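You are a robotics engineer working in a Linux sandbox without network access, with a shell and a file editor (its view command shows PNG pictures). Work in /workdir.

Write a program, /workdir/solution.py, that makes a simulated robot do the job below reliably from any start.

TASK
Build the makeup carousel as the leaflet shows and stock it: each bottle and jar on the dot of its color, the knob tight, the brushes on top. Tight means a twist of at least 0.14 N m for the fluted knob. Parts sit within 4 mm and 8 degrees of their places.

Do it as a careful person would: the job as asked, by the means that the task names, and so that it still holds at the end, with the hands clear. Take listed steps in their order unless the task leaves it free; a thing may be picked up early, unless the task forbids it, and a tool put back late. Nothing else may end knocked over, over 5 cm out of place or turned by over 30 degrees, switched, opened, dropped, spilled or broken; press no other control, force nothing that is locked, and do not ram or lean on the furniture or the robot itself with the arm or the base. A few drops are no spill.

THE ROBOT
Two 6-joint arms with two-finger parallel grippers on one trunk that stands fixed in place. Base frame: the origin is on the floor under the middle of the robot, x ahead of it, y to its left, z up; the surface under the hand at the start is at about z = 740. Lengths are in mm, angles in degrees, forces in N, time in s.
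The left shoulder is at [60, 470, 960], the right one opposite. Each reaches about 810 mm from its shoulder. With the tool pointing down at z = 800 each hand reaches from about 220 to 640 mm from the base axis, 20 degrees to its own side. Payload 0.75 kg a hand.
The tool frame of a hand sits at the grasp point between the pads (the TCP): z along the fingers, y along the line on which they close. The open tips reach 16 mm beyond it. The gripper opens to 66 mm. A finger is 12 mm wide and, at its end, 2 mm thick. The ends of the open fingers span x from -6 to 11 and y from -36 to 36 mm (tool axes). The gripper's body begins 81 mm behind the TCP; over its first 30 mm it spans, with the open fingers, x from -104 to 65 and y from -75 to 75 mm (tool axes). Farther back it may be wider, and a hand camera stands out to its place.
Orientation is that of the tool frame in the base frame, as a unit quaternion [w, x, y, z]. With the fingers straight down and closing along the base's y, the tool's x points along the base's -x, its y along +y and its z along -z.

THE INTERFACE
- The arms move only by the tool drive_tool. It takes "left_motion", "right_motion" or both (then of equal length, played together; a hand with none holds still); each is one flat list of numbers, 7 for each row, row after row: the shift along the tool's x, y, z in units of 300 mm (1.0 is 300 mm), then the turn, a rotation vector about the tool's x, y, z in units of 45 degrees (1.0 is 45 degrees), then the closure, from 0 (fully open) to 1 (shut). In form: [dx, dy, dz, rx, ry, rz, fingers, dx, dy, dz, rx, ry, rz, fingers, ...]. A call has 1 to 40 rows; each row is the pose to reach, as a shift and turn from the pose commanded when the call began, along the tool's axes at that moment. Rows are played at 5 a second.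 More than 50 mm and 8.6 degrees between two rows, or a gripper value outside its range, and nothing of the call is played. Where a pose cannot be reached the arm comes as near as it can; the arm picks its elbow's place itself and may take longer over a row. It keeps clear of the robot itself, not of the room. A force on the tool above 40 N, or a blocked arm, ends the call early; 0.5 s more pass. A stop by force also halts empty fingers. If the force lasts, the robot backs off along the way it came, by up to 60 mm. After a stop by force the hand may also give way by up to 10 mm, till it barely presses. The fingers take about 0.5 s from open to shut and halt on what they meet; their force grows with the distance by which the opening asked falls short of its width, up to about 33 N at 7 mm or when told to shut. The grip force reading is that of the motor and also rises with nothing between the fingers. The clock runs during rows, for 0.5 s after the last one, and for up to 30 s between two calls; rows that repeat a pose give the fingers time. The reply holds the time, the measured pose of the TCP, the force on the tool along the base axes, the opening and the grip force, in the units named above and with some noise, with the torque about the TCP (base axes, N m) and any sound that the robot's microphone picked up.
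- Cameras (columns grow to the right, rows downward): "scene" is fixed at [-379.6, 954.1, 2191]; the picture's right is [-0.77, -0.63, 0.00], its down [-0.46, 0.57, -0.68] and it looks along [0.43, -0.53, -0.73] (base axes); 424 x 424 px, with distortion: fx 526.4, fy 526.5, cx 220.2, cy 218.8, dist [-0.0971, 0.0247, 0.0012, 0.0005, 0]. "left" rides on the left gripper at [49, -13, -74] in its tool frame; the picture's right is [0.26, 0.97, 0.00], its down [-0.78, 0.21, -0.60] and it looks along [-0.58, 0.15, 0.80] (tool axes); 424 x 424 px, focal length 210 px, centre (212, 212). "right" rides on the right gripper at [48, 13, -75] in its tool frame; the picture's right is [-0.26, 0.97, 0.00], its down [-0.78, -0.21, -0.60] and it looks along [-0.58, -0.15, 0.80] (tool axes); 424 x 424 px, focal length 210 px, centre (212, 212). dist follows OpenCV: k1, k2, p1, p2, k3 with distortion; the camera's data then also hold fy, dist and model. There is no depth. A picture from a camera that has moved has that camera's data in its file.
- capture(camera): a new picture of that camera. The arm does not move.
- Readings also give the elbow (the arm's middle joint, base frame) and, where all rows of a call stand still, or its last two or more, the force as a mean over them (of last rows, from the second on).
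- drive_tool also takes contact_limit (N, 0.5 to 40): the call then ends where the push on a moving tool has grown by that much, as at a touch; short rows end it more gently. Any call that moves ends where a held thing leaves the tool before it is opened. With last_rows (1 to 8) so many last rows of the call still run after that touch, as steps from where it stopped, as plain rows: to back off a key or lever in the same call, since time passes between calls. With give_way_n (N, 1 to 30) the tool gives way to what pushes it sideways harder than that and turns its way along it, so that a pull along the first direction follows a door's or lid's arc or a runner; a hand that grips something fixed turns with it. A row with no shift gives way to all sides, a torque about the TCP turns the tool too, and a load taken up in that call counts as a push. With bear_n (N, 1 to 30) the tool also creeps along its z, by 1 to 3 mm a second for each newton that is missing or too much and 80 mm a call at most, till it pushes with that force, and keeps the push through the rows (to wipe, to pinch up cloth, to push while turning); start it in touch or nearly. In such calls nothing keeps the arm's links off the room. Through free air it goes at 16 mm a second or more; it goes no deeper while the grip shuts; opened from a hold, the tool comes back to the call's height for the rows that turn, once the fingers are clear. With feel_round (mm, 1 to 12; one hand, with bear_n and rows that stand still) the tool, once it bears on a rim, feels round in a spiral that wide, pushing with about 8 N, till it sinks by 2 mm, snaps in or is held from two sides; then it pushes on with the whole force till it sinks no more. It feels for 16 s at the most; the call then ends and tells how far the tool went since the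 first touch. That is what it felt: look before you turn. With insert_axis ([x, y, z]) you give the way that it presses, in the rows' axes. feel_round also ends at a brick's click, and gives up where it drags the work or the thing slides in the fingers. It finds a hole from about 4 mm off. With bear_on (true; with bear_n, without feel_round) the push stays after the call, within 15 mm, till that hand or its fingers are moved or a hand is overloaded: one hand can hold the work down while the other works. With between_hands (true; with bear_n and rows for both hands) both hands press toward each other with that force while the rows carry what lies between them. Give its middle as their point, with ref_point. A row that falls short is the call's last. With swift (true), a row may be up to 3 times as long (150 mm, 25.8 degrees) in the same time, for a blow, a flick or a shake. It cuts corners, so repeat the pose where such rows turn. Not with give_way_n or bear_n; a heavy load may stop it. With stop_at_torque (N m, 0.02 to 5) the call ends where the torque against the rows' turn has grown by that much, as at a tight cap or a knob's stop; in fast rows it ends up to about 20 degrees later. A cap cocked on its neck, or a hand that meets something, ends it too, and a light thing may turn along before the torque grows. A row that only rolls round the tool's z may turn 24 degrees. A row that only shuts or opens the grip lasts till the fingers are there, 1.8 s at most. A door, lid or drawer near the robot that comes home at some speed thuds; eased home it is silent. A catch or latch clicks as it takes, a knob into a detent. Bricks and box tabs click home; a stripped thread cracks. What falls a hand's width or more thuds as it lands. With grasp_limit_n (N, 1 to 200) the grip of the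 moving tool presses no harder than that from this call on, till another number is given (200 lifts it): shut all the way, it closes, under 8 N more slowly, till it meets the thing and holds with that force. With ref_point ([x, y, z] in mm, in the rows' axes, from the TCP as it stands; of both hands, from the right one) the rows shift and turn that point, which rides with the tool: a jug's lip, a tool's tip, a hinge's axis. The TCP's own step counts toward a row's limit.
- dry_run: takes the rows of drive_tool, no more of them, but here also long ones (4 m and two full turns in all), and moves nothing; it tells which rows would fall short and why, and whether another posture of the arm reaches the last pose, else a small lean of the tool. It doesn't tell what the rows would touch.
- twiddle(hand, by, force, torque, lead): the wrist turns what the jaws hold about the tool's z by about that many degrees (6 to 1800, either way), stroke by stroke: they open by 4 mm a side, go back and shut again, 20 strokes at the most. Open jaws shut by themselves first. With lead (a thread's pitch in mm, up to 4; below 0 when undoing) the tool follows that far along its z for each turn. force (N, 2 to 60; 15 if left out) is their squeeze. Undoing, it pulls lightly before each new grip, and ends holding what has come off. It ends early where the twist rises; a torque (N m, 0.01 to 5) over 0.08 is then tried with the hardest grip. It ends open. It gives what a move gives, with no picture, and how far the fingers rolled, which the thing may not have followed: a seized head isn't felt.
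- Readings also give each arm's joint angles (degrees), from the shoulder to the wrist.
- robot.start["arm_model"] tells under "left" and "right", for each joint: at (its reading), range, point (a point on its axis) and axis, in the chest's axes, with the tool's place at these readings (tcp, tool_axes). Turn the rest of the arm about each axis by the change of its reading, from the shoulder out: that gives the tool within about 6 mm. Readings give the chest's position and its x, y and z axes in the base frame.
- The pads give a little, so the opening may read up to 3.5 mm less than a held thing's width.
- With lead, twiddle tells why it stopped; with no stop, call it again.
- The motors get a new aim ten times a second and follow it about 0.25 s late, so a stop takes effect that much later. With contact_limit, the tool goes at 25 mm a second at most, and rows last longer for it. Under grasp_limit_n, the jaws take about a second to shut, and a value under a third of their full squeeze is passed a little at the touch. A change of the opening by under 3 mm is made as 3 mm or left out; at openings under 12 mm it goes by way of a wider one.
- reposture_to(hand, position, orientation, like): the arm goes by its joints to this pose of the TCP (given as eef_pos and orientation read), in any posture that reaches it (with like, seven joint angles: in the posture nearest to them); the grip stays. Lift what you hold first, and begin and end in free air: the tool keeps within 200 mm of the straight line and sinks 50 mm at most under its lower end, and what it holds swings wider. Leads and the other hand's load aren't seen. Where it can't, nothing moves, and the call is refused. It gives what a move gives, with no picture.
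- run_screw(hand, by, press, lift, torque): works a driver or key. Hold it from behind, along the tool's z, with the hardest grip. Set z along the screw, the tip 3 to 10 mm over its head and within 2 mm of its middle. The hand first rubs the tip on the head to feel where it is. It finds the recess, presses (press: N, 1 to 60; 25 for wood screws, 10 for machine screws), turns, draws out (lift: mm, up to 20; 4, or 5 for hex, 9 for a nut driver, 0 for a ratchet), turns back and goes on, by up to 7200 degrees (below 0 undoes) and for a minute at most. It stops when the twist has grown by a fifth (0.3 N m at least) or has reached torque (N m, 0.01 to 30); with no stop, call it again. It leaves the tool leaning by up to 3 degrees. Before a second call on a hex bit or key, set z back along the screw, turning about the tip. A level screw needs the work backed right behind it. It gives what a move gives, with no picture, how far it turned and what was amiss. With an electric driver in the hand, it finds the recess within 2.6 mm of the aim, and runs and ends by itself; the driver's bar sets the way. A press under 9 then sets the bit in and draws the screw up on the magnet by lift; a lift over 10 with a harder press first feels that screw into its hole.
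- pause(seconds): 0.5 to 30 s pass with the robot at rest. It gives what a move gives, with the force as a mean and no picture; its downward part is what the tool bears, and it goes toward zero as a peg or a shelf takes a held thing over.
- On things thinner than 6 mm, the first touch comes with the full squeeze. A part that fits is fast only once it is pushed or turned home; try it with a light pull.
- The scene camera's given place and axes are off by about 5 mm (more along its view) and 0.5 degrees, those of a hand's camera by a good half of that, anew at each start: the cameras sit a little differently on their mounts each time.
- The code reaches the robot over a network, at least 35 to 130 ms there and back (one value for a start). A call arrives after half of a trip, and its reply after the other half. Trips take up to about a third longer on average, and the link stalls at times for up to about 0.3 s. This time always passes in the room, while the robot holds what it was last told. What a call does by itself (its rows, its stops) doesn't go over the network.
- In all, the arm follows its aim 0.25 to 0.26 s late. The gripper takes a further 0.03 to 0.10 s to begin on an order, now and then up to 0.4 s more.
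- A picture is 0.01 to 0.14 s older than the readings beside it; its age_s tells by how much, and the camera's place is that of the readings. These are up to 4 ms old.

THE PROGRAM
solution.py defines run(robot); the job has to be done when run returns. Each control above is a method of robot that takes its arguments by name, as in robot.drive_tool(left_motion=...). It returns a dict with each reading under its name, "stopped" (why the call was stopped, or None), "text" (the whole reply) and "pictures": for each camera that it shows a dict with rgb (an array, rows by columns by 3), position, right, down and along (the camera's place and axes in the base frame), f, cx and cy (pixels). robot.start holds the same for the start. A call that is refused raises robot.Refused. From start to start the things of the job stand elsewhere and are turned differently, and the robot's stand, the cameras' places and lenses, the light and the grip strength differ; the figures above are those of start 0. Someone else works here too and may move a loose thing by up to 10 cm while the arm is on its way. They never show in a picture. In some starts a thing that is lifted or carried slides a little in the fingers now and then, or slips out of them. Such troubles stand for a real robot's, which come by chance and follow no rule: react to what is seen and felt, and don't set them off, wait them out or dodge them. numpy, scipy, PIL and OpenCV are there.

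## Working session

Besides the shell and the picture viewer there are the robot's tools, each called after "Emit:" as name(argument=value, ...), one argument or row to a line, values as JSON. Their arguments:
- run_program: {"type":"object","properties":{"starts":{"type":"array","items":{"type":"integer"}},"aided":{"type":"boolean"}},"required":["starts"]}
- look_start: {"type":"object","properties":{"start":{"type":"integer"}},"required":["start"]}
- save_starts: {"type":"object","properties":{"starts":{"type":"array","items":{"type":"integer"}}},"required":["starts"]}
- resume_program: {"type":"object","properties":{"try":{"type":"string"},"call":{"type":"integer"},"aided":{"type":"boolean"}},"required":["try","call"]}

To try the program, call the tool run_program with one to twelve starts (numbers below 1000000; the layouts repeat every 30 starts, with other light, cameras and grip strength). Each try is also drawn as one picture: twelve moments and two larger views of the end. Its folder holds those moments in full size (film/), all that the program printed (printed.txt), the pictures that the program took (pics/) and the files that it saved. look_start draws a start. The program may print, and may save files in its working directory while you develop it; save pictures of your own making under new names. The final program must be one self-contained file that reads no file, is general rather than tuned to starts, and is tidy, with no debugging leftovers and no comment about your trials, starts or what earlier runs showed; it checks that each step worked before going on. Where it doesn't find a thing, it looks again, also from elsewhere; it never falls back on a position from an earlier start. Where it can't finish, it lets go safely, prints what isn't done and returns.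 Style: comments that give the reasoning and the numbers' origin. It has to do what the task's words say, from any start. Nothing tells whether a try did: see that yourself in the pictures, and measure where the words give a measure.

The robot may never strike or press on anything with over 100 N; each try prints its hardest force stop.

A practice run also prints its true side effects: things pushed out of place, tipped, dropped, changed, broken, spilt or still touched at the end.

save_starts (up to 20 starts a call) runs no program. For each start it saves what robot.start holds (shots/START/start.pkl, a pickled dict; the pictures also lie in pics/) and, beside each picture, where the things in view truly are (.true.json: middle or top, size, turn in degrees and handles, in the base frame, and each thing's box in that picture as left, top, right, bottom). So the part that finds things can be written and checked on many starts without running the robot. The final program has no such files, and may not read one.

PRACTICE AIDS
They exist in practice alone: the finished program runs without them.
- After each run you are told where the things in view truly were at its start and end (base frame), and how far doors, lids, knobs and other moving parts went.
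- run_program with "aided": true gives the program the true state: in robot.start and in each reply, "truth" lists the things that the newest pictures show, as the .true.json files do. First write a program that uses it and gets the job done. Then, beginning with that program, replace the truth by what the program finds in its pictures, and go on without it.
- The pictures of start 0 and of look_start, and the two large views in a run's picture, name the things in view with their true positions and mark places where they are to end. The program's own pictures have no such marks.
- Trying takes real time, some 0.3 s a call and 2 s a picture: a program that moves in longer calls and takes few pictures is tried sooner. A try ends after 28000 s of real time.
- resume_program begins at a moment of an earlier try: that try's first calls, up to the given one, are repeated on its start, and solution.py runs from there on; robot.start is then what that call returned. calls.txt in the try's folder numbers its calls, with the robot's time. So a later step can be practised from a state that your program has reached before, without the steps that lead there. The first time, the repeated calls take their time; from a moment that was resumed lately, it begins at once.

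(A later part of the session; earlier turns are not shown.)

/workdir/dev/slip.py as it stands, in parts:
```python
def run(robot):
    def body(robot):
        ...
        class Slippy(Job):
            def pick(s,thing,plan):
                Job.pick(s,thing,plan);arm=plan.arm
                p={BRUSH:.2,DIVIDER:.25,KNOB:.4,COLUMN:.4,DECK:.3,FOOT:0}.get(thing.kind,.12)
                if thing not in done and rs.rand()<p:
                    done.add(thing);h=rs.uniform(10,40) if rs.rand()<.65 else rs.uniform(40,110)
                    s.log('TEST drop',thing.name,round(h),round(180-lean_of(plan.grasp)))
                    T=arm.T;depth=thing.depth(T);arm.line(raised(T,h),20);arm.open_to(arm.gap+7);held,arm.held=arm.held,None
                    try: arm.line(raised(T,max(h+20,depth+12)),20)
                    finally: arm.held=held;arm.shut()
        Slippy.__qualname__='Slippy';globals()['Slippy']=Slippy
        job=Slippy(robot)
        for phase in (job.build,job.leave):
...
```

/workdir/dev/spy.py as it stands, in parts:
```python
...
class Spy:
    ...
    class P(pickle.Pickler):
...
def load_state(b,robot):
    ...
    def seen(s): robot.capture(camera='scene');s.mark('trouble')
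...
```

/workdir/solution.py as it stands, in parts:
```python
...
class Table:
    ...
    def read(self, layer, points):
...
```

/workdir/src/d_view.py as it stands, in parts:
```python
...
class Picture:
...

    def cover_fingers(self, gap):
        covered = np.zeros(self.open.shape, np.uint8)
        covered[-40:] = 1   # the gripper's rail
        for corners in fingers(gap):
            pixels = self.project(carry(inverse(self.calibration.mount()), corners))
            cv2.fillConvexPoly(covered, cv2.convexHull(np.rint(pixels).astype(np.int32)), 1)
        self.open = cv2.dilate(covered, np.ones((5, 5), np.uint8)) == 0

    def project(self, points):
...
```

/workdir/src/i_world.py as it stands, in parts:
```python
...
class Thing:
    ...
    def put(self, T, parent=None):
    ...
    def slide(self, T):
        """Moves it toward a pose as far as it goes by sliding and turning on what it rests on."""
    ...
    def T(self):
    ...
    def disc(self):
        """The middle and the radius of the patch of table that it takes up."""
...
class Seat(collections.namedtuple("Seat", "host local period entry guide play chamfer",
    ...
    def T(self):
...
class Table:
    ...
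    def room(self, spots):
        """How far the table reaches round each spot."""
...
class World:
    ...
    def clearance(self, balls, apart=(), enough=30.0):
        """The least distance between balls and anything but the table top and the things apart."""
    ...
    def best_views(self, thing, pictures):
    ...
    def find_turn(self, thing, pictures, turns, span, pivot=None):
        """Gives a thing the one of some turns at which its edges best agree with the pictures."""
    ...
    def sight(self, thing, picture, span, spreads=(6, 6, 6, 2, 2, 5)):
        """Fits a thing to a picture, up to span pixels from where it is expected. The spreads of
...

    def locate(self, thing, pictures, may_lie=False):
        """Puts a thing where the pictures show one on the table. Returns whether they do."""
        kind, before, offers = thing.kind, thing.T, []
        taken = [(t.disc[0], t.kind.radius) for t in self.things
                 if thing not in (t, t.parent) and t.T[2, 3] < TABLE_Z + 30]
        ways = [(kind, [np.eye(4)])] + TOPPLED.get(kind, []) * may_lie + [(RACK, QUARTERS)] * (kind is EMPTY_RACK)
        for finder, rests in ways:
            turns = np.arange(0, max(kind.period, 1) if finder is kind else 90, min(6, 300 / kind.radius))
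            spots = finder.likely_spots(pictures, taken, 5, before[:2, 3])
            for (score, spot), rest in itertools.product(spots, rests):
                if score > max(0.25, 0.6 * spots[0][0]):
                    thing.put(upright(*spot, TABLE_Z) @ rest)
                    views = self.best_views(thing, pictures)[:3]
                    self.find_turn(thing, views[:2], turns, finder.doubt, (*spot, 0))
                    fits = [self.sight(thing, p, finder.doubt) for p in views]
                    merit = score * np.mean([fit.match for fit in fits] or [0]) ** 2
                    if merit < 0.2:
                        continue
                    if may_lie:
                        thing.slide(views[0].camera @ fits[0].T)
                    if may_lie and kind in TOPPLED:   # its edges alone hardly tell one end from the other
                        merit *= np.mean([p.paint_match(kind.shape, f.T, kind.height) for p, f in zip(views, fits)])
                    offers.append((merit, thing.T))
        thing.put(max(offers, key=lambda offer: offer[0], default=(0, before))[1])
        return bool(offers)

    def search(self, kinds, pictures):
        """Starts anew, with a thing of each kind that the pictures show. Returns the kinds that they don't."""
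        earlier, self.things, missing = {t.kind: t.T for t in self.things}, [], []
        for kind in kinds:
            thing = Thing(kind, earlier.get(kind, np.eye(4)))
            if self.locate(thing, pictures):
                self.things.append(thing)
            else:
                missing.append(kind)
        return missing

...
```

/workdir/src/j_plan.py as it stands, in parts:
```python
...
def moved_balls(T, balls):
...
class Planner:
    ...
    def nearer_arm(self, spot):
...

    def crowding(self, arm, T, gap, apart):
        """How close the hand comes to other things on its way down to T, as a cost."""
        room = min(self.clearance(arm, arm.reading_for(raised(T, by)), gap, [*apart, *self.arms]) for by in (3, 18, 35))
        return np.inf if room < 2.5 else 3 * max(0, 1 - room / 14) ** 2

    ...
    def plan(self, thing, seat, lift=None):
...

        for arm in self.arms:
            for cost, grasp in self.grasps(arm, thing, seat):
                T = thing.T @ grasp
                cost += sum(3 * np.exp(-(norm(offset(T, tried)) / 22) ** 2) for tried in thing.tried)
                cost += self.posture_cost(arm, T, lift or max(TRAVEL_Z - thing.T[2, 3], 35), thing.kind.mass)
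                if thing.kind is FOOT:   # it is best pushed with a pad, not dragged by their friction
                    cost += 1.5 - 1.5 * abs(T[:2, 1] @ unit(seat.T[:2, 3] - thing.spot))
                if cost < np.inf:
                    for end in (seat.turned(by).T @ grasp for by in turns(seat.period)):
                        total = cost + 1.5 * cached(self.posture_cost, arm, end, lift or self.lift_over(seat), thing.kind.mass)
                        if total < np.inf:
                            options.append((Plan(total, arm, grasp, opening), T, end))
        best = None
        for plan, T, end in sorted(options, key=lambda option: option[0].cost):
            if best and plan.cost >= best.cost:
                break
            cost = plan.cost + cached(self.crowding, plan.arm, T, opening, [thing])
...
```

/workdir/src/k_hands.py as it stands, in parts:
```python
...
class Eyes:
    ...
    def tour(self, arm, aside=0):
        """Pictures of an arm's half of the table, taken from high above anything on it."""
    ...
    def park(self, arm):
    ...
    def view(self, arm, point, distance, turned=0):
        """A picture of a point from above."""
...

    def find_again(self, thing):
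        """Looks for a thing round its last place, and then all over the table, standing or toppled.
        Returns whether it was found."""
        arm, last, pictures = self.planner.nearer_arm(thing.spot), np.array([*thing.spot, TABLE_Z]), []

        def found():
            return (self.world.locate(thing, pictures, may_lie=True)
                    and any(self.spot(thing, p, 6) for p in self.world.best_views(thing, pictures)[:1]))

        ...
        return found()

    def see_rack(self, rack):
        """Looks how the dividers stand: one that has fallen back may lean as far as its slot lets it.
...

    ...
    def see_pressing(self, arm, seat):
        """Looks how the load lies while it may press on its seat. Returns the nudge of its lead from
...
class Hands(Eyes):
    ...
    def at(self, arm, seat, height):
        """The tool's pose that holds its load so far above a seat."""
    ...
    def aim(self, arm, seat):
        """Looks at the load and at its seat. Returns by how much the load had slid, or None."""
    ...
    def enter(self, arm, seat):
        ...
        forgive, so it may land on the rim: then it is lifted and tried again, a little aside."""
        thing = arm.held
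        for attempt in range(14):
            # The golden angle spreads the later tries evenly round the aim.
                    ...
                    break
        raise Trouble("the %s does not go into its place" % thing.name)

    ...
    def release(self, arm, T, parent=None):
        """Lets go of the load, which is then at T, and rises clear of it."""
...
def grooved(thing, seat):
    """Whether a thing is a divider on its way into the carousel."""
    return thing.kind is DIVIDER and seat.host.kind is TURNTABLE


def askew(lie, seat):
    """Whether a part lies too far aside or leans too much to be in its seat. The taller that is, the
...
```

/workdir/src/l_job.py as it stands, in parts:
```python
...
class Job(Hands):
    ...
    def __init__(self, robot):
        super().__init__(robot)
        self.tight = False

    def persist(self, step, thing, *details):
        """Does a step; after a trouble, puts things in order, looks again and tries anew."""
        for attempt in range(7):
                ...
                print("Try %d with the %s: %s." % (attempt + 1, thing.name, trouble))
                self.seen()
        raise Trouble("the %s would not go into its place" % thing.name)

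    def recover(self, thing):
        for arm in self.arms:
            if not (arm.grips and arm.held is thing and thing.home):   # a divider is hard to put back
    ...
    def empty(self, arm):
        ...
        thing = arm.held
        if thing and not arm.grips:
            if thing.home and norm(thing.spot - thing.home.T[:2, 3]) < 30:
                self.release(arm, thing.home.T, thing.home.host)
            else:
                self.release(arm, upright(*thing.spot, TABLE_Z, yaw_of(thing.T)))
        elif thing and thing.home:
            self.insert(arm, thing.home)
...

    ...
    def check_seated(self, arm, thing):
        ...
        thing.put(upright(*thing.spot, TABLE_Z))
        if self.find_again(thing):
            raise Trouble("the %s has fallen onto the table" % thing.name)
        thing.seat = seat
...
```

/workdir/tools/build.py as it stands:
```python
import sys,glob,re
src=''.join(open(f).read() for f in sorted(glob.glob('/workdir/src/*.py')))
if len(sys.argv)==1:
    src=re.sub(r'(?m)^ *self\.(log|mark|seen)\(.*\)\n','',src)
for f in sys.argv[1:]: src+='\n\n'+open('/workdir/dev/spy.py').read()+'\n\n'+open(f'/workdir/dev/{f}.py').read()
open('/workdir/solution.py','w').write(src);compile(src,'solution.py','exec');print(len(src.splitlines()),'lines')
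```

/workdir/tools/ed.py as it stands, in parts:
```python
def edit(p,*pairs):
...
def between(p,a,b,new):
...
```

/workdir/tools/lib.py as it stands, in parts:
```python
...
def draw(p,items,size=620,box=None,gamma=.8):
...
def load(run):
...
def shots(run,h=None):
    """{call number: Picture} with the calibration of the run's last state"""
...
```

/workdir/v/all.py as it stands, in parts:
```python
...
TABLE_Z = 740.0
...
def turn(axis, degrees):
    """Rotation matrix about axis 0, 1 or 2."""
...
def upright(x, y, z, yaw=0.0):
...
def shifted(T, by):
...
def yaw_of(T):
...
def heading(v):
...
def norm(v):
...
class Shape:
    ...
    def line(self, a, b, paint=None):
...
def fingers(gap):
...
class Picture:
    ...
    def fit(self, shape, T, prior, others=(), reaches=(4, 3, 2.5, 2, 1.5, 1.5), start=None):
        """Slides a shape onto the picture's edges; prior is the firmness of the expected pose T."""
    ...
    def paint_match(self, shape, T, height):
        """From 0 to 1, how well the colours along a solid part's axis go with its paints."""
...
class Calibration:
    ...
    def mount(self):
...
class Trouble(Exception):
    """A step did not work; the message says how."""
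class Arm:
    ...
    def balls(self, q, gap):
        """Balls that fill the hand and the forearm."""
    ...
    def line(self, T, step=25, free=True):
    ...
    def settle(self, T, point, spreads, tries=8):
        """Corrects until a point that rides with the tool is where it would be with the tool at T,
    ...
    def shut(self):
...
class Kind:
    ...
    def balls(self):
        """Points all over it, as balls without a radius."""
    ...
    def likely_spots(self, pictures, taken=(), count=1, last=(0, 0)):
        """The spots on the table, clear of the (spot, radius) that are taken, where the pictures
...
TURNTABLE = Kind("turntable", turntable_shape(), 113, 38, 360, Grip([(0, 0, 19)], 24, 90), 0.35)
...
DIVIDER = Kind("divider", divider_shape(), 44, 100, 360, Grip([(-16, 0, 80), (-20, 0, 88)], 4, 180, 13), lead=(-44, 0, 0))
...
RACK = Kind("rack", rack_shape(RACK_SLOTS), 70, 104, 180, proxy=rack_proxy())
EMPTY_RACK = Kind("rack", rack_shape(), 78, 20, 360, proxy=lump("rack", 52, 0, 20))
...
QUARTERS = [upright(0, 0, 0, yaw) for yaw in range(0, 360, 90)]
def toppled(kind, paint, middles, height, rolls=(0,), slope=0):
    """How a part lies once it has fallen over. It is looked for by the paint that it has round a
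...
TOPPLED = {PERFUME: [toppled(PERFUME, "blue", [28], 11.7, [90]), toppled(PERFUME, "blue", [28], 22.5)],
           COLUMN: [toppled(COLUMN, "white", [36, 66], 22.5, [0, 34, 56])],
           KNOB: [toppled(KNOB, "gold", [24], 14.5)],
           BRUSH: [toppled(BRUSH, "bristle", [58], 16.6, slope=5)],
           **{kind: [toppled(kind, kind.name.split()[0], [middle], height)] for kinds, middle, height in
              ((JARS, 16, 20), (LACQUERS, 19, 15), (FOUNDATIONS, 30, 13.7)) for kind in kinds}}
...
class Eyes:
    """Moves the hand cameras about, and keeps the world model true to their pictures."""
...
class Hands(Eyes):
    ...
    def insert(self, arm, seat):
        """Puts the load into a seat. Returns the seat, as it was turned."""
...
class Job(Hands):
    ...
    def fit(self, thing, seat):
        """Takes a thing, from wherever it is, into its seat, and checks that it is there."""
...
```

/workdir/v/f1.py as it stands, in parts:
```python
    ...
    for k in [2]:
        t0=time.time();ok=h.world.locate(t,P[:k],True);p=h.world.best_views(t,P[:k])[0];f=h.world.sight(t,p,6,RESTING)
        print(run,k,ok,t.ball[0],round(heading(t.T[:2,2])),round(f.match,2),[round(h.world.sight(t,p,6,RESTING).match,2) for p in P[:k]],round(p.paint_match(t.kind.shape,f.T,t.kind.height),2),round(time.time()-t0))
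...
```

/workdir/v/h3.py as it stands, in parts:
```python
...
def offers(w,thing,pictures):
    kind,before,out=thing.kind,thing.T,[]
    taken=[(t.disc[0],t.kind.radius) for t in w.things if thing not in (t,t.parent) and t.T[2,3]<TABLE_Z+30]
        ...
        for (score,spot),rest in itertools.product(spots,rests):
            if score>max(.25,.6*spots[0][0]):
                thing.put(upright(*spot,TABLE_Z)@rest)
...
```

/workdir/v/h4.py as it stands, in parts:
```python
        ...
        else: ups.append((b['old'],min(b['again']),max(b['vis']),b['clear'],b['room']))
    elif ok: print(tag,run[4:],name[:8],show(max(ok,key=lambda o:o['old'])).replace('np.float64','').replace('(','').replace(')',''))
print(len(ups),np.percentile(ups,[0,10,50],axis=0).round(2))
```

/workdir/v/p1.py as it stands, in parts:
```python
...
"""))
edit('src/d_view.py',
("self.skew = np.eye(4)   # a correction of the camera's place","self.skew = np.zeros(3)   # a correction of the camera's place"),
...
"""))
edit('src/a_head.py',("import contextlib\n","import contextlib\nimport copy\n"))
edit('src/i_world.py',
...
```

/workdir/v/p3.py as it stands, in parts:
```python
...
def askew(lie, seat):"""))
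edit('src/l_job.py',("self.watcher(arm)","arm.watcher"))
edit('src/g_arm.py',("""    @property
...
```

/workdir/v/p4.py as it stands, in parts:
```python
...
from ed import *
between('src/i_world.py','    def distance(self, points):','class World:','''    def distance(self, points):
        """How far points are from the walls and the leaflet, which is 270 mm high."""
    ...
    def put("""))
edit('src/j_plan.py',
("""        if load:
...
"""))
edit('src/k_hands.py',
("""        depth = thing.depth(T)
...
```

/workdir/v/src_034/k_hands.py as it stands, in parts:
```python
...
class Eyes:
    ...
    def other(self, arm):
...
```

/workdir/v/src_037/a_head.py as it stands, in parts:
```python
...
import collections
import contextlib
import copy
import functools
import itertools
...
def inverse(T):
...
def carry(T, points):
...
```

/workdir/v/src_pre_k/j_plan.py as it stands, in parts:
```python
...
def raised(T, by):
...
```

View /workdir/v/a.png

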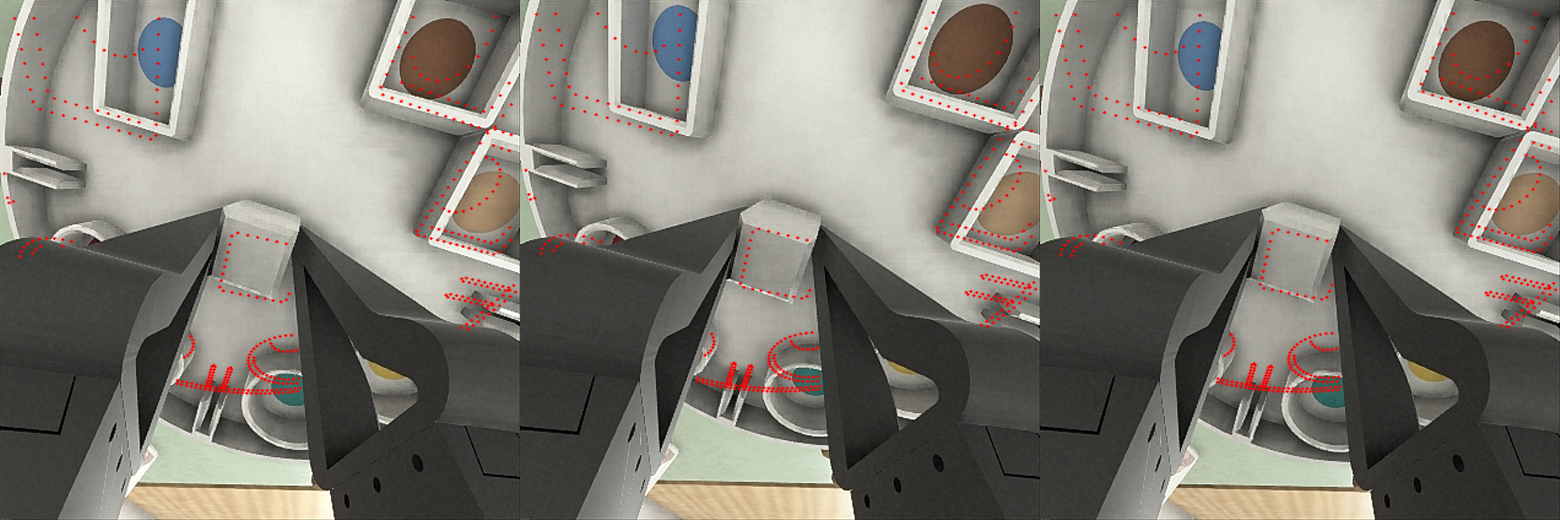

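```bash
cd /workdir; cp -r src v/src_040; sed -n 1,30p src/a_head.py; cat tools/ed.py; python3 - <<'E'
import sys;sys.path.insert(0,'tools')
from ed import *
edit('src/d_view.py',('''    def cover_fingers(self, gap):
        covered = np.zeros(self.open.shape, np.uint8)
        covered[-40:] = 1   # the gripper's rail
        for corners in fingers(gap):
            pixels = self.project(carry(inverse(self.calibration.mount()), corners))
            cv2.fillConvexPoly(covered, cv2.convexHull(np.rint(pixels).astype(np.int32)), 1)
        self.open = cv2.dilate(covered, np.ones((5, 5), np.uint8)) == 0
''','''    def clear_of(self, bodies):
        """The pixels that show none of some convex bodies, given by points in the camera's frame."""
        covered = np.zeros(self.open.shape, np.uint8)
        for points in bodies:
            cv2.fillConvexPoly(covered, cv2.convexHull(np.rint(self.project(points)).astype(np.int32)), 1)
        return cv2.dilate(covered, np.ones((5, 5), np.uint8)) == 0

    def cover_fingers(self, gap):
        self.open = self.clear_of(carry(inverse(self.calibration.mount()), corners) for corners in fingers(gap))
        self.open[-42:] = False   # the gripper's rail

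    def without(self, things):
        """A copy that leaves out what these things account for."""
        bodies = [carry(inverse(self.camera) @ t.T, t.kind.balls[:, :3]) for t in things]
        rest = copy.copy(self)
        rest.tints, rest.slopes = self.tints, self.slopes
        rest.open = self.open & self.clear_of(points for points in bodies if points[:, 2].min() > 20)
        return rest
'''))
edit('src/a_head.py',('import contextlib\n','import contextlib\nimport copy\n'))
E
sed -i 's|    kind,before,out=thing.kind,thing.T,\[\]|    kind,before,out=thing.kind,thing.T,[];pictures=[p.without([t for t in w.things if thing not in (t,t.parent)]) for p in pictures]|; s|if score>max(.25,.6\*spots\[0\]\[0\]):|if score>.25 and w.table.room(spot)>0 and score>.6*max(s for s,q in spots if w.table.room(q)>0):|' v/h3.py
(timeout 560 python3 v/h3.py a > v/h3a.txt 2>&1 &) ; timeout 560 python3 v/h3.py b > v/h3b.txt 2>&1; cat v/h3a.txt v/h3b.txt | tail;python3 v/h4.py | sed 's/np.float64//g; s/[()]//g'
```

```text
"""Builds and stocks the makeup carousel.

Units are mm, degrees and N. Poses are 4x4 matrices in the base frame unless a name says
otherwise; a part's own frame has its origin in the middle of its underside, z up.
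"""
import collections
import contextlib
import copy
import functools
import itertools

import cv2
import numpy as np
from scipy.optimize import linear_sum_assignment
from scipy.spatial.transform import Rotation

TABLE_Z = 740.0
UP = np.array([0.0, 0.0, 1.0])


# ------------------------------------------------------------------------------ geometry

def turn(axis, degrees):
    """Rotation matrix about axis 0, 1 or 2."""
    c, s = np.cos(np.radians(degrees)), np.sin(np.radians(degrees))
    i, j = (axis + 1) % 3, (axis + 2) % 3
    R = np.eye(3)
    R[i, i], R[i, j], R[j, i], R[j, j] = c, -s, s, c
    return R

def edit(p,*pairs):
    p='/workdir/'+p;s=open(p).read()
    for a,b in pairs:
        assert a in s,(p,a)
        s=s.replace(a,b)
    open(p,'w').write(s)
def between(p,a,b,new):
    p='/workdir/'+p;s=open(p).read();i=s.index(a);j=s.index(b,i+1) if b else len(s);open(p,'w').write(s[:i]+new+s[j:])
lying start3 perfume old0.39 sc0.58 m[0.99, 0.7] again[0.99, 0.68] v[0.37, 0.61] pm0.94 cl-3 room236 L [ 411 -473]
lying start21 perfume old0.42 sc0.70 m[0.79, 0.87] again[0.76, 0.87] v[0.68, 0.67] pm0.87 cl8 room145 L [390 -86]
lying start12 perfume old0.45 sc0.77 m[0.7, 0.88] again[0.63, 0.78] v[0.64, 0.25] pm0.94 cl-11 room190 L [ 378 -387]
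lying start12 perfume old0.48 sc0.59 m[0.97] again[0.98] v[0.6] pm0.88 cl8 room195 L [ 385 -371]
lying start12 column old0.44 sc0.80 m[0.71, 0.78] again[0.72, 0.75] v[0.15, 0.3] pm0.98 cl-4 room80 L [270 -31]
lying start0 perfume old0.42 sc0.80 m[0.73, 0.77] again[0.76, 0.76] v[0.73, 0.74] pm0.95 cl30 room240 L [ 440 -572]
lying start0 red lacq old0.15 sc0.50 m[0.8, 0.75] again[0.82, 0.69] v[0.47, 0.49] pm0.51 cl-0 room225 L [ 427 -416]
lying start21 knob old0.42 sc0.65 m[0.94] again[0.91] v[0.77] pm0.72 cl16 room95 L [342 -35]
lying start21 tan foun old0.56 sc0.74 m[0.93, 0.89] again[0.86, 0.88] v[0.66, 0.61] pm0.91 cl25 room100 L [ 345 -288]
lying start0 knob old0.31 sc0.69 m[0.79] again[0.78] v[0.67] pm0.73 cl22 room221 L [442 -52]
lying start8 column old0.51 sc0.84 m[0.82] again[0.83] v[0.37] pm0.90 cl30 room105 U [398 145]
lying start0 brown fo old0.32 sc0.69 m[0.9] again[0.9] v[0.78] pm0.57 cl30 room30 U [ 230 -403]
040 start72 column old0.21 sc0.60 m[0.6] again[0.55] v[0.34] pm1.00 cl9 room10 L [203 527]
040 start89 column old0.29 sc0.66 m[0.67] again[0.75] v[0.4] pm0.98 cl0 room0 L [646 270]
040 start77 red lacq old0.03 sc0.43 m[0.7] again[0.6] v[0.48] pm0.13 cl25 room75 L [252 -18]
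040 start77 column old0.63 sc0.73 m[0.94] again[0.84] v[0.12] pm0.99 cl-6 room150 L [334 175]
UP? start60 red lacquer old0.35 sc0.66 m[0.93, 0.92] again[0.92, 0.92] v[0.8, 0.8] pm0.62 cl30 room125 U [ 326 -368]
UP? start62 brown foundation old0.32 sc0.63 m[0.85, 0.89] again[0.72, 0.88] v[0.7, 0.77] pm0.66 cl30 room50 U [298 -41]
UP? start66 red lacquer old0.36 sc0.64 m[0.95, 0.91] again[0.94, 0.94] v[0.45, 0.8] pm0.65 cl30 room114 U [308 -91]
UP? start66 perfume old0.36 sc0.75 m[0.88, 0.88] again[0.89, 0.82] v[0.65, 0.8] pm0.62 cl30 room235 U [ 431 -271]
UP? start70 column old0.28 sc0.85 m[0.59, 0.62] again[0.59, 0.7] v[0.44, 0.41] pm0.90 cl30 room160 U [354 182]
neg start70 column old0.21 sc0.61 m[0.64] again[0.55] v[0.43] pm0.87 cl0 room35 L [789 132]
UP? start70 teal jar old0.35 sc0.73 m[0.73, 0.66] again[0.7, 0.63] v[0.66, 0.64] pm0.99 cl30 room60 U [255  61]
UP? start70 red lacquer old0.31 sc0.61 m[0.93, 0.93] again[0.81, 0.85] v[0.8, 0.8] pm0.59 cl28 room80 U [275 182]
UP? start70 brown foundation old0.25 sc0.62 m[0.93, 0.89] again[0.93, 0.88] v[0.78, 0.76] pm0.48 cl30 room70 U [ 263 -214]
40 [[  0.4    0.68   0.34  24.    40.  ]
 [  0.45   0.76   0.51  26.55  64.5 ]
 [  0.54   0.88   0.75  30.   167.5 ]]
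```

```bash
cd /workdir; python3 - <<'E'
import sys;sys.path.insert(0,'tools')
from ed import *
between('src/i_world.py','    def locate(self','    def search(self','''    def locate(self, thing, pictures, least=0.2, lost=False):
        """Puts a thing where the pictures best show one on the table, if they do so with the least
        merit. Returns whether they do. One that is lost may also have toppled."""
        kind, before, offers = thing.kind, thing.T, []
        others = [t for t in self.things if thing not in (t, t.parent)]
        taken = [(t.disc[0], t.kind.radius) for t in others if t.T[2, 3] < TABLE_Z + 30]
        if lost:   # a gold cap must not pass for the knob, nor the leaflet for the column
            pictures = [p.without(others) for p in pictures]
        ways = [(kind, [np.eye(4)])] + TOPPLED.get(kind, []) * lost + [(RACK, QUARTERS)] * (kind is EMPTY_RACK)
        for finder, rests in ways:
            turns = np.arange(0, max(kind.period, 1) if finder is kind else 90, min(6, 300 / kind.radius))
            spots = [(score, spot) for score, spot in finder.likely_spots(pictures, taken, 5, before[:2, 3])
                     if not lost or self.table.room(spot) > 12]
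            for (score, spot), rest in itertools.product(spots, rests):
                if score > max(0.25, 0.6 * spots[0][0]):
                    thing.put(upright(*spot, TABLE_Z) @ rest)
                    views = self.best_views(thing, pictures)[:3]
                    self.find_turn(thing, views[:2], turns, finder.doubt, (*spot, 0))
                    fits = [self.sight(thing, p, finder.doubt) for p in views]
                    merit = score * np.mean([fit.match for fit in fits] or [0]) ** 2
                    if merit < least:
                        continue
                    if lost:
                        thing.slide(views[0].camera @ fits[0].T)
                    if lost and kind in TOPPLED:   # its edges alone hardly tell one end from the other
                        merit *= np.mean([p.paint_match(kind.shape, f.T, kind.height) for p, f in zip(views, fits)])
                    offers.append((merit, thing.T))
        thing.put(max(offers, key=lambda offer: offer[0], default=(0, before))[1])
        return bool(offers)

''')
E
cat > v/h10.py <<'E'
import sys;sys.path.insert(0,'/workdir/tools')
from lib import *
Eyes.log=lambda s,*a:None
R=pickle.load(open('v/off_a.pkl','rb'));ims=[]
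for k,(run,a,b,name) in ((2,('037_start12',235,244,'perfume')),(18,('040_start77',89,99,'red lacquer')),(6,('037_start0',97,106,'red lacquer'))):
    L=load(run);key=max((k for k in L['states'] if L['states'][k][0]<=a),key=lambda k:L['states'][k][0]);h=load_state(L['states'][key][1],None)
    S=shots(run,h);P=[S[i] for i in sorted(S) if a<i<=b];t=[t for t in h.world.things if t.name==name][0]
    O=sorted(R[k][3],key=lambda o:-o['old'])
    for o in O[:4]: print(run,round(o['old'],2),o['match'],o['vis'],round(o['pm'],2),round(o['clear']),o['mid'],round(heading(o['T'][:2,2])),o['T'][2,3])
    for p in P[:2]: ims.append(draw(p,[(t.kind.shape,inverse(p.camera)@O[0]['T'])],400,(*p.project(carry(inverse(p.camera),(*O[0]['mid'],750))),60)))
cv2.imwrite('v/a.png',np.vstack([np.hstack(ims[0::2]),np.hstack(ims[1::2])]))
E
python3 v/h10.py | sed 's/np.float64//g; s/[()]//g'
```

```text
037_start12 0.45 [0.7, 0.88] [0.64, 0.25] 0.94 -11 [ 378.24 -386.74] 179 751.7
037_start12 0.42 [0.69, 0.8] [0.61, 0.29] 0.94 -11 [ 378.11 -387.07] 179 751.7
037_start12 0.39 [0.74, 0.7] [0.32, 0.64] 0.94 -11 [ 369.12 -394.65] 178 751.7
037_start12 0.39 [0.85, 0.75] [0.28, 0.36] 0.95 -11 [ 367.56 -404.46] -180 762.5
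040_start77 0.13 [0.59] [0.31] 0.9 9 [254.23 -36.89] -81 755.0
040_start77 0.08 [0.57] [0.36] 0.57 22 [232.74 -21.76] -111 755.0
040_start77 0.07 [0.57] [0.22] 0.51 6 [237.85  -3.21] 94 755.0
040_start77 0.03 [0.7] [0.48] 0.13 25 [252.01 -17.73] -58 755.0
037_start0 0.15 [0.8, 0.75] [0.47, 0.49] 0.51 0 [ 426.52 -416.2 ] -72 755.0
037_start0 0.14 [0.88, 0.75] [0.47, 0.49] 0.5 0 [ 425.91 -416.67] -72 755.0
```

View /workdir/v/a.png

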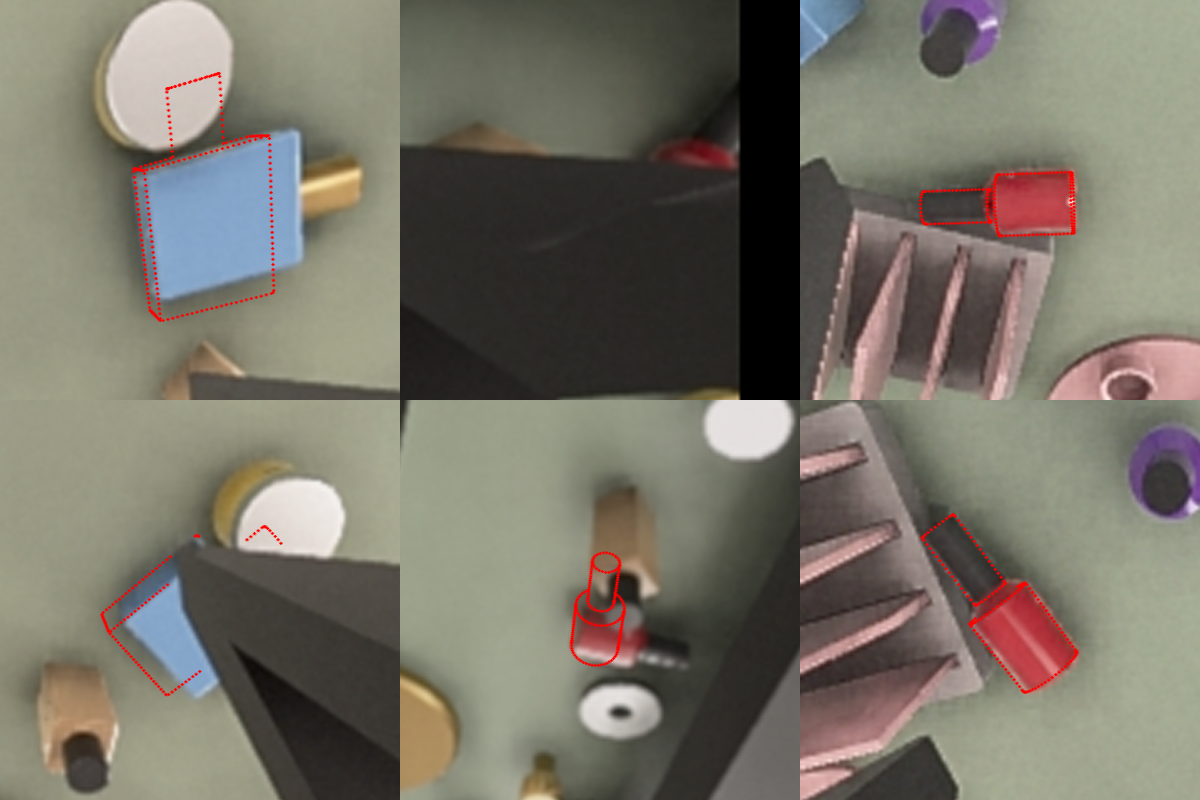

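```bash
cd /workdir; python3 - <<'E'
import sys;sys.path.insert(0,'tools')
from ed import *
edit('src/i_world.py',('''                    if lost and kind in TOPPLED:   # its edges alone hardly tell one end from the other
                        merit *= np.mean([p.paint_match(kind.shape, f.T, kind.height) for p, f in zip(views, fits)])
''','''                    if lost and kind in TOPPLED:
                        # Its edges alone hardly tell one end from the other. Its paints do, and
                        # that it cannot lie within a neighbour.
                        merit *= np.mean([p.paint_match(kind.shape, f.T, kind.height) for p, f in zip(views, fits)])
                        merit *= np.clip(1.3 + self.clearance(moved_balls(thing.T, kind.balls), [thing]) / 10, 0.1, 1)
'''))
between('src/k_hands.py','    def find_again(self','    def see_rack(self','''    def find_near(self, thing, least):
        """Looks for a thing round its last place, standing or toppled. Returns whether it was found."""
        arm, last, pictures = self.planner.nearer_arm(thing.spot), np.array([*thing.disc[0], TABLE_Z]), []
        for turned in (0, 70, -70):
            pictures.append(self.view(arm, last, 330, turned))
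            if not thing.lies and self.spot(thing, pictures[-1], 6, 0.7):
                return True
            if len(pictures) > 1 and self.world.locate(thing, pictures, least, lost=True):
                if any(self.spot(thing, p, 6) for p in self.world.best_views(thing, pictures)[:1]):
                    return True
        return False

    def find_again(self, thing):
        """Like find_near, and then all over the table, which leaves fewer things to take it for."""
        if self.find_near(thing, 0.3):
            return True
        for arm in self.arms:
            self.park(arm)
        pictures = self.tour(self.arms[0]) + self.tour(self.arms[1])
        return self.world.locate(thing, pictures, 0.15, lost=True) and self.find_near(thing, 0.2)

''')
between('src/k_hands.py','        thing = arm.held\n        for attempt in range(14)','        raise Trouble("the %s does not go into','''        thing, hover = arm.held, seat.entry + 3
        for attempt in range(14):
            # The golden angle spreads the later tries evenly round the aim.
            aside = turn(2, 137.5 * attempt)[:, 0] * seat.play / 2 * np.sqrt(max(attempt - 2, 0))
            if grooved(thing, seat):   # the groove is 7 mm deep, and the column's top is in the way behind it
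                aside += min(1.5 + 0.5 * attempt, 3) * seat.T[:3, 0]
            arm.line(shifted(self.at(arm, seat, hover), aside), 8)
            if attempt:
                self.aim(arm, seat)
            over = shifted(self.at(arm, seat, hover), aside)
            arm.settle(over, carry(thing.local, thing.kind.lead), (0.8, 0.8, 2, 1.5, 1.5, 2), 3)
            for push in (0, 4):
                goal = max(seat.entry - seat.chamfer - 2.5, -1.5) - push
                arm.line(raised(over, goal - hover), 4, free=False)
                lie, rock = self.see_pressing(arm, seat)
                if askew(lie, seat):
                    break
                if lie[2] < seat.inside:
                    return
                if lie[2] > seat.entry - 2 or rock > 2.5:
                    break
            hover = np.clip(lie[2] + 3, hover, seat.entry + 10)   # clear of what it has met
''')
edit('src/k_hands.py',('    return thing.kind is DIVIDER and seat.host.kind is TURNTABLE','    return thing.kind is DIVIDER and seat.host is not None and seat.host.kind is TURNTABLE'))
edit('src/j_plan.py',('''    def crowding(self, arm, T, gap, apart):
        """How close the hand comes to other things on its way down to T, as a cost."""''','''    def crowding(self, arm, T, gap, apart, least=2.5):
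        """How close the hand comes to other things on its way down to T, as a cost."""'''),
('return np.inf if room < 2.5 else','return np.inf if room < least else'),
('''            if cost < np.inf:
                offers.append((cost + self.crowding(arm, T, thing.kind.grip.width + 9, [thing]), turned))''','''            if cost < np.inf:   # the grip's own error may use up the plan's margin
                offers.append((cost + self.crowding(arm, T, thing.kind.grip.width + 9, [thing], least=0), turned))'''))
edit('src/l_job.py',('''        if thing and not arm.grips:
            if thing.home and norm(thing.spot - thing.home.T[:2, 3]) < 30:
                self.release(arm, thing.home.T, thing.home.host)
            else:
                self.release(arm, upright(*thing.spot, TABLE_Z, yaw_of(thing.T)))
        elif thing and thing.home:''','''        if thing and not arm.grips and thing.home:   # anywhere else, a divider is too flat to be taken
            self.release(arm, thing.home.T, thing.home.host)
        elif thing and not arm.grips:
            self.release(arm, upright(*thing.spot, TABLE_Z, yaw_of(thing.T)))
        elif thing and thing.home:'''),
('''        if self.find_again(thing):
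            raise Trouble("the %s has fallen''','''        if not thing.home and self.find_again(thing):
            raise Trouble("the %s has fallen'''),
('''        self.tight = False

''','''        self.tight = False
        self.patience = 40   # troubles in all; steps lie within steps, and their tries would multiply

'''),
('''                self.seen()
''','''                self.seen()
            self.patience -= 1
            if self.patience <= 0:
                break
'''))
edit('dev/slip.py',('''                    finally: arm.held=held;arm.shut()
''','''                    finally: arm.held=held;arm.shut()
                    if not arm.grips: raise Trouble('the %s slipped out of the fingers'%thing.name)
'''),('arm.line(raised(T,max(h+20,depth+12)),20)','arm.line(raised(T,max(h+20,depth+12,85)),20)'))
E
sed -i 's/h.world.locate(t,P\[:k\],True)/h.world.locate(t,P[:k],.3,True)/' v/f1.py; python3 v/f1.py | sed 's/np.float64//g'
```

```text
037_start3 2 True [ 411.5  -472.79  762.5 ] 168 0.98 [0.98, 0.67] 0.96 5
037_start21 2 True [389.89 -86.48 762.5 ] -102 0.88 [0.88, 0.8] 0.81 8
037_start12 2 True [ 385.21 -370.94  751.7 ] 90 0.68 [0.68, 0.61] 0.88 5
037_start12 2 True [ 385.1  -371.01  751.7 ] 90 0.66 [0.97, 0.66] 0.9 8
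037_start12 2 True [270.49 -30.9  762.5 ] -41 0.75 [0.68, 0.75] 0.96 5
037_start0 2 True [ 439.61 -572.07  751.7 ] -36 0.77 [0.74, 0.77] 0.98 9
037_start0 2 True [ 426.52 -416.2   755.  ] -72 0.78 [0.7, 0.78] 0.76 1
037_start21 2 True [342.25 -35.5  754.5 ] 162 0.92 [0.92, 0.0] 0.72 1
037_start21 2 True [ 344.73 -287.57  753.7 ] -132 0.91 [0.91, 0.89] 0.86 3
037_start0 2 True [441.78 -52.07 754.5 ] 140 0.81 [0.81, 0.49] 0.7 1
037_start8 2 True [397.95 145.39 801.  ] 0 0.82 [0.82] 0.91 10
037_start0 2 True [ 229.85 -403.28  781.5 ] 0 0.9 [0.9] 0.56 2
```

View /workdir/v/a.png

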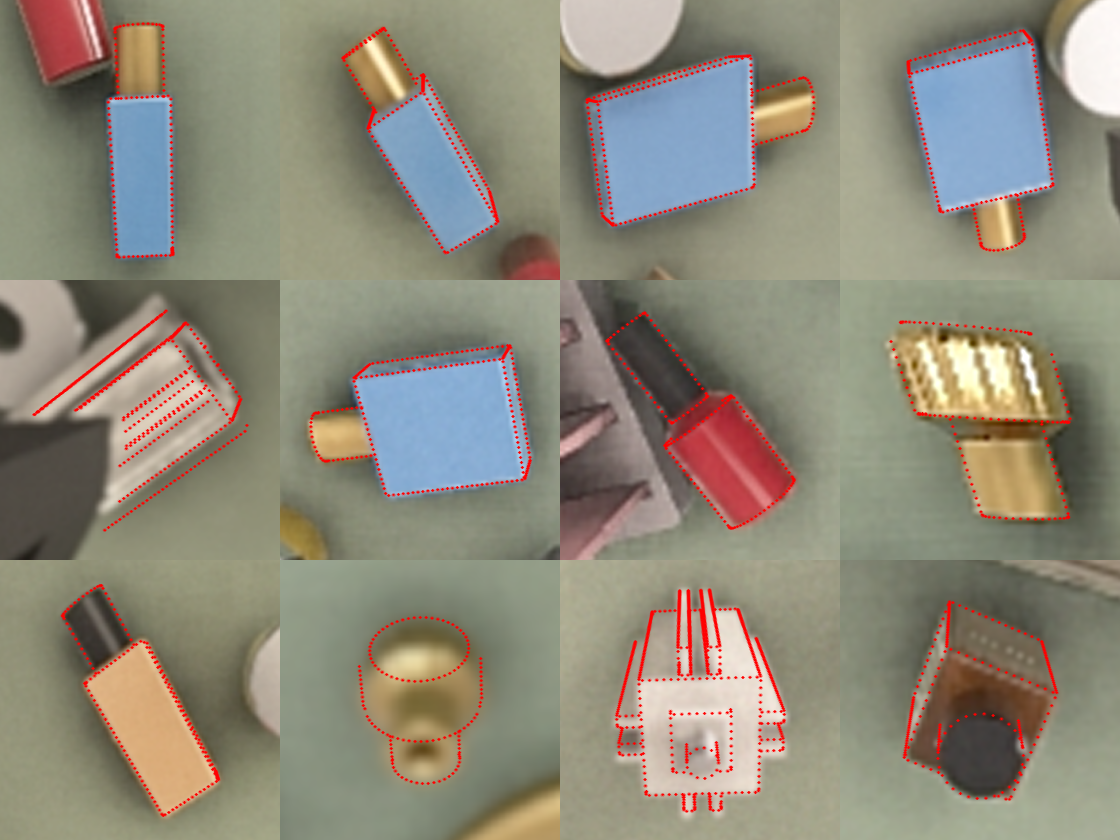

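```bash
cd /workdir; python3 tools/build.py slip; python3 -c "import ast;ast.parse(open('solution.py').read())"; python3 -m pyflakes solution.py 2>/dev/null | head
```

```text
2673 lines
```

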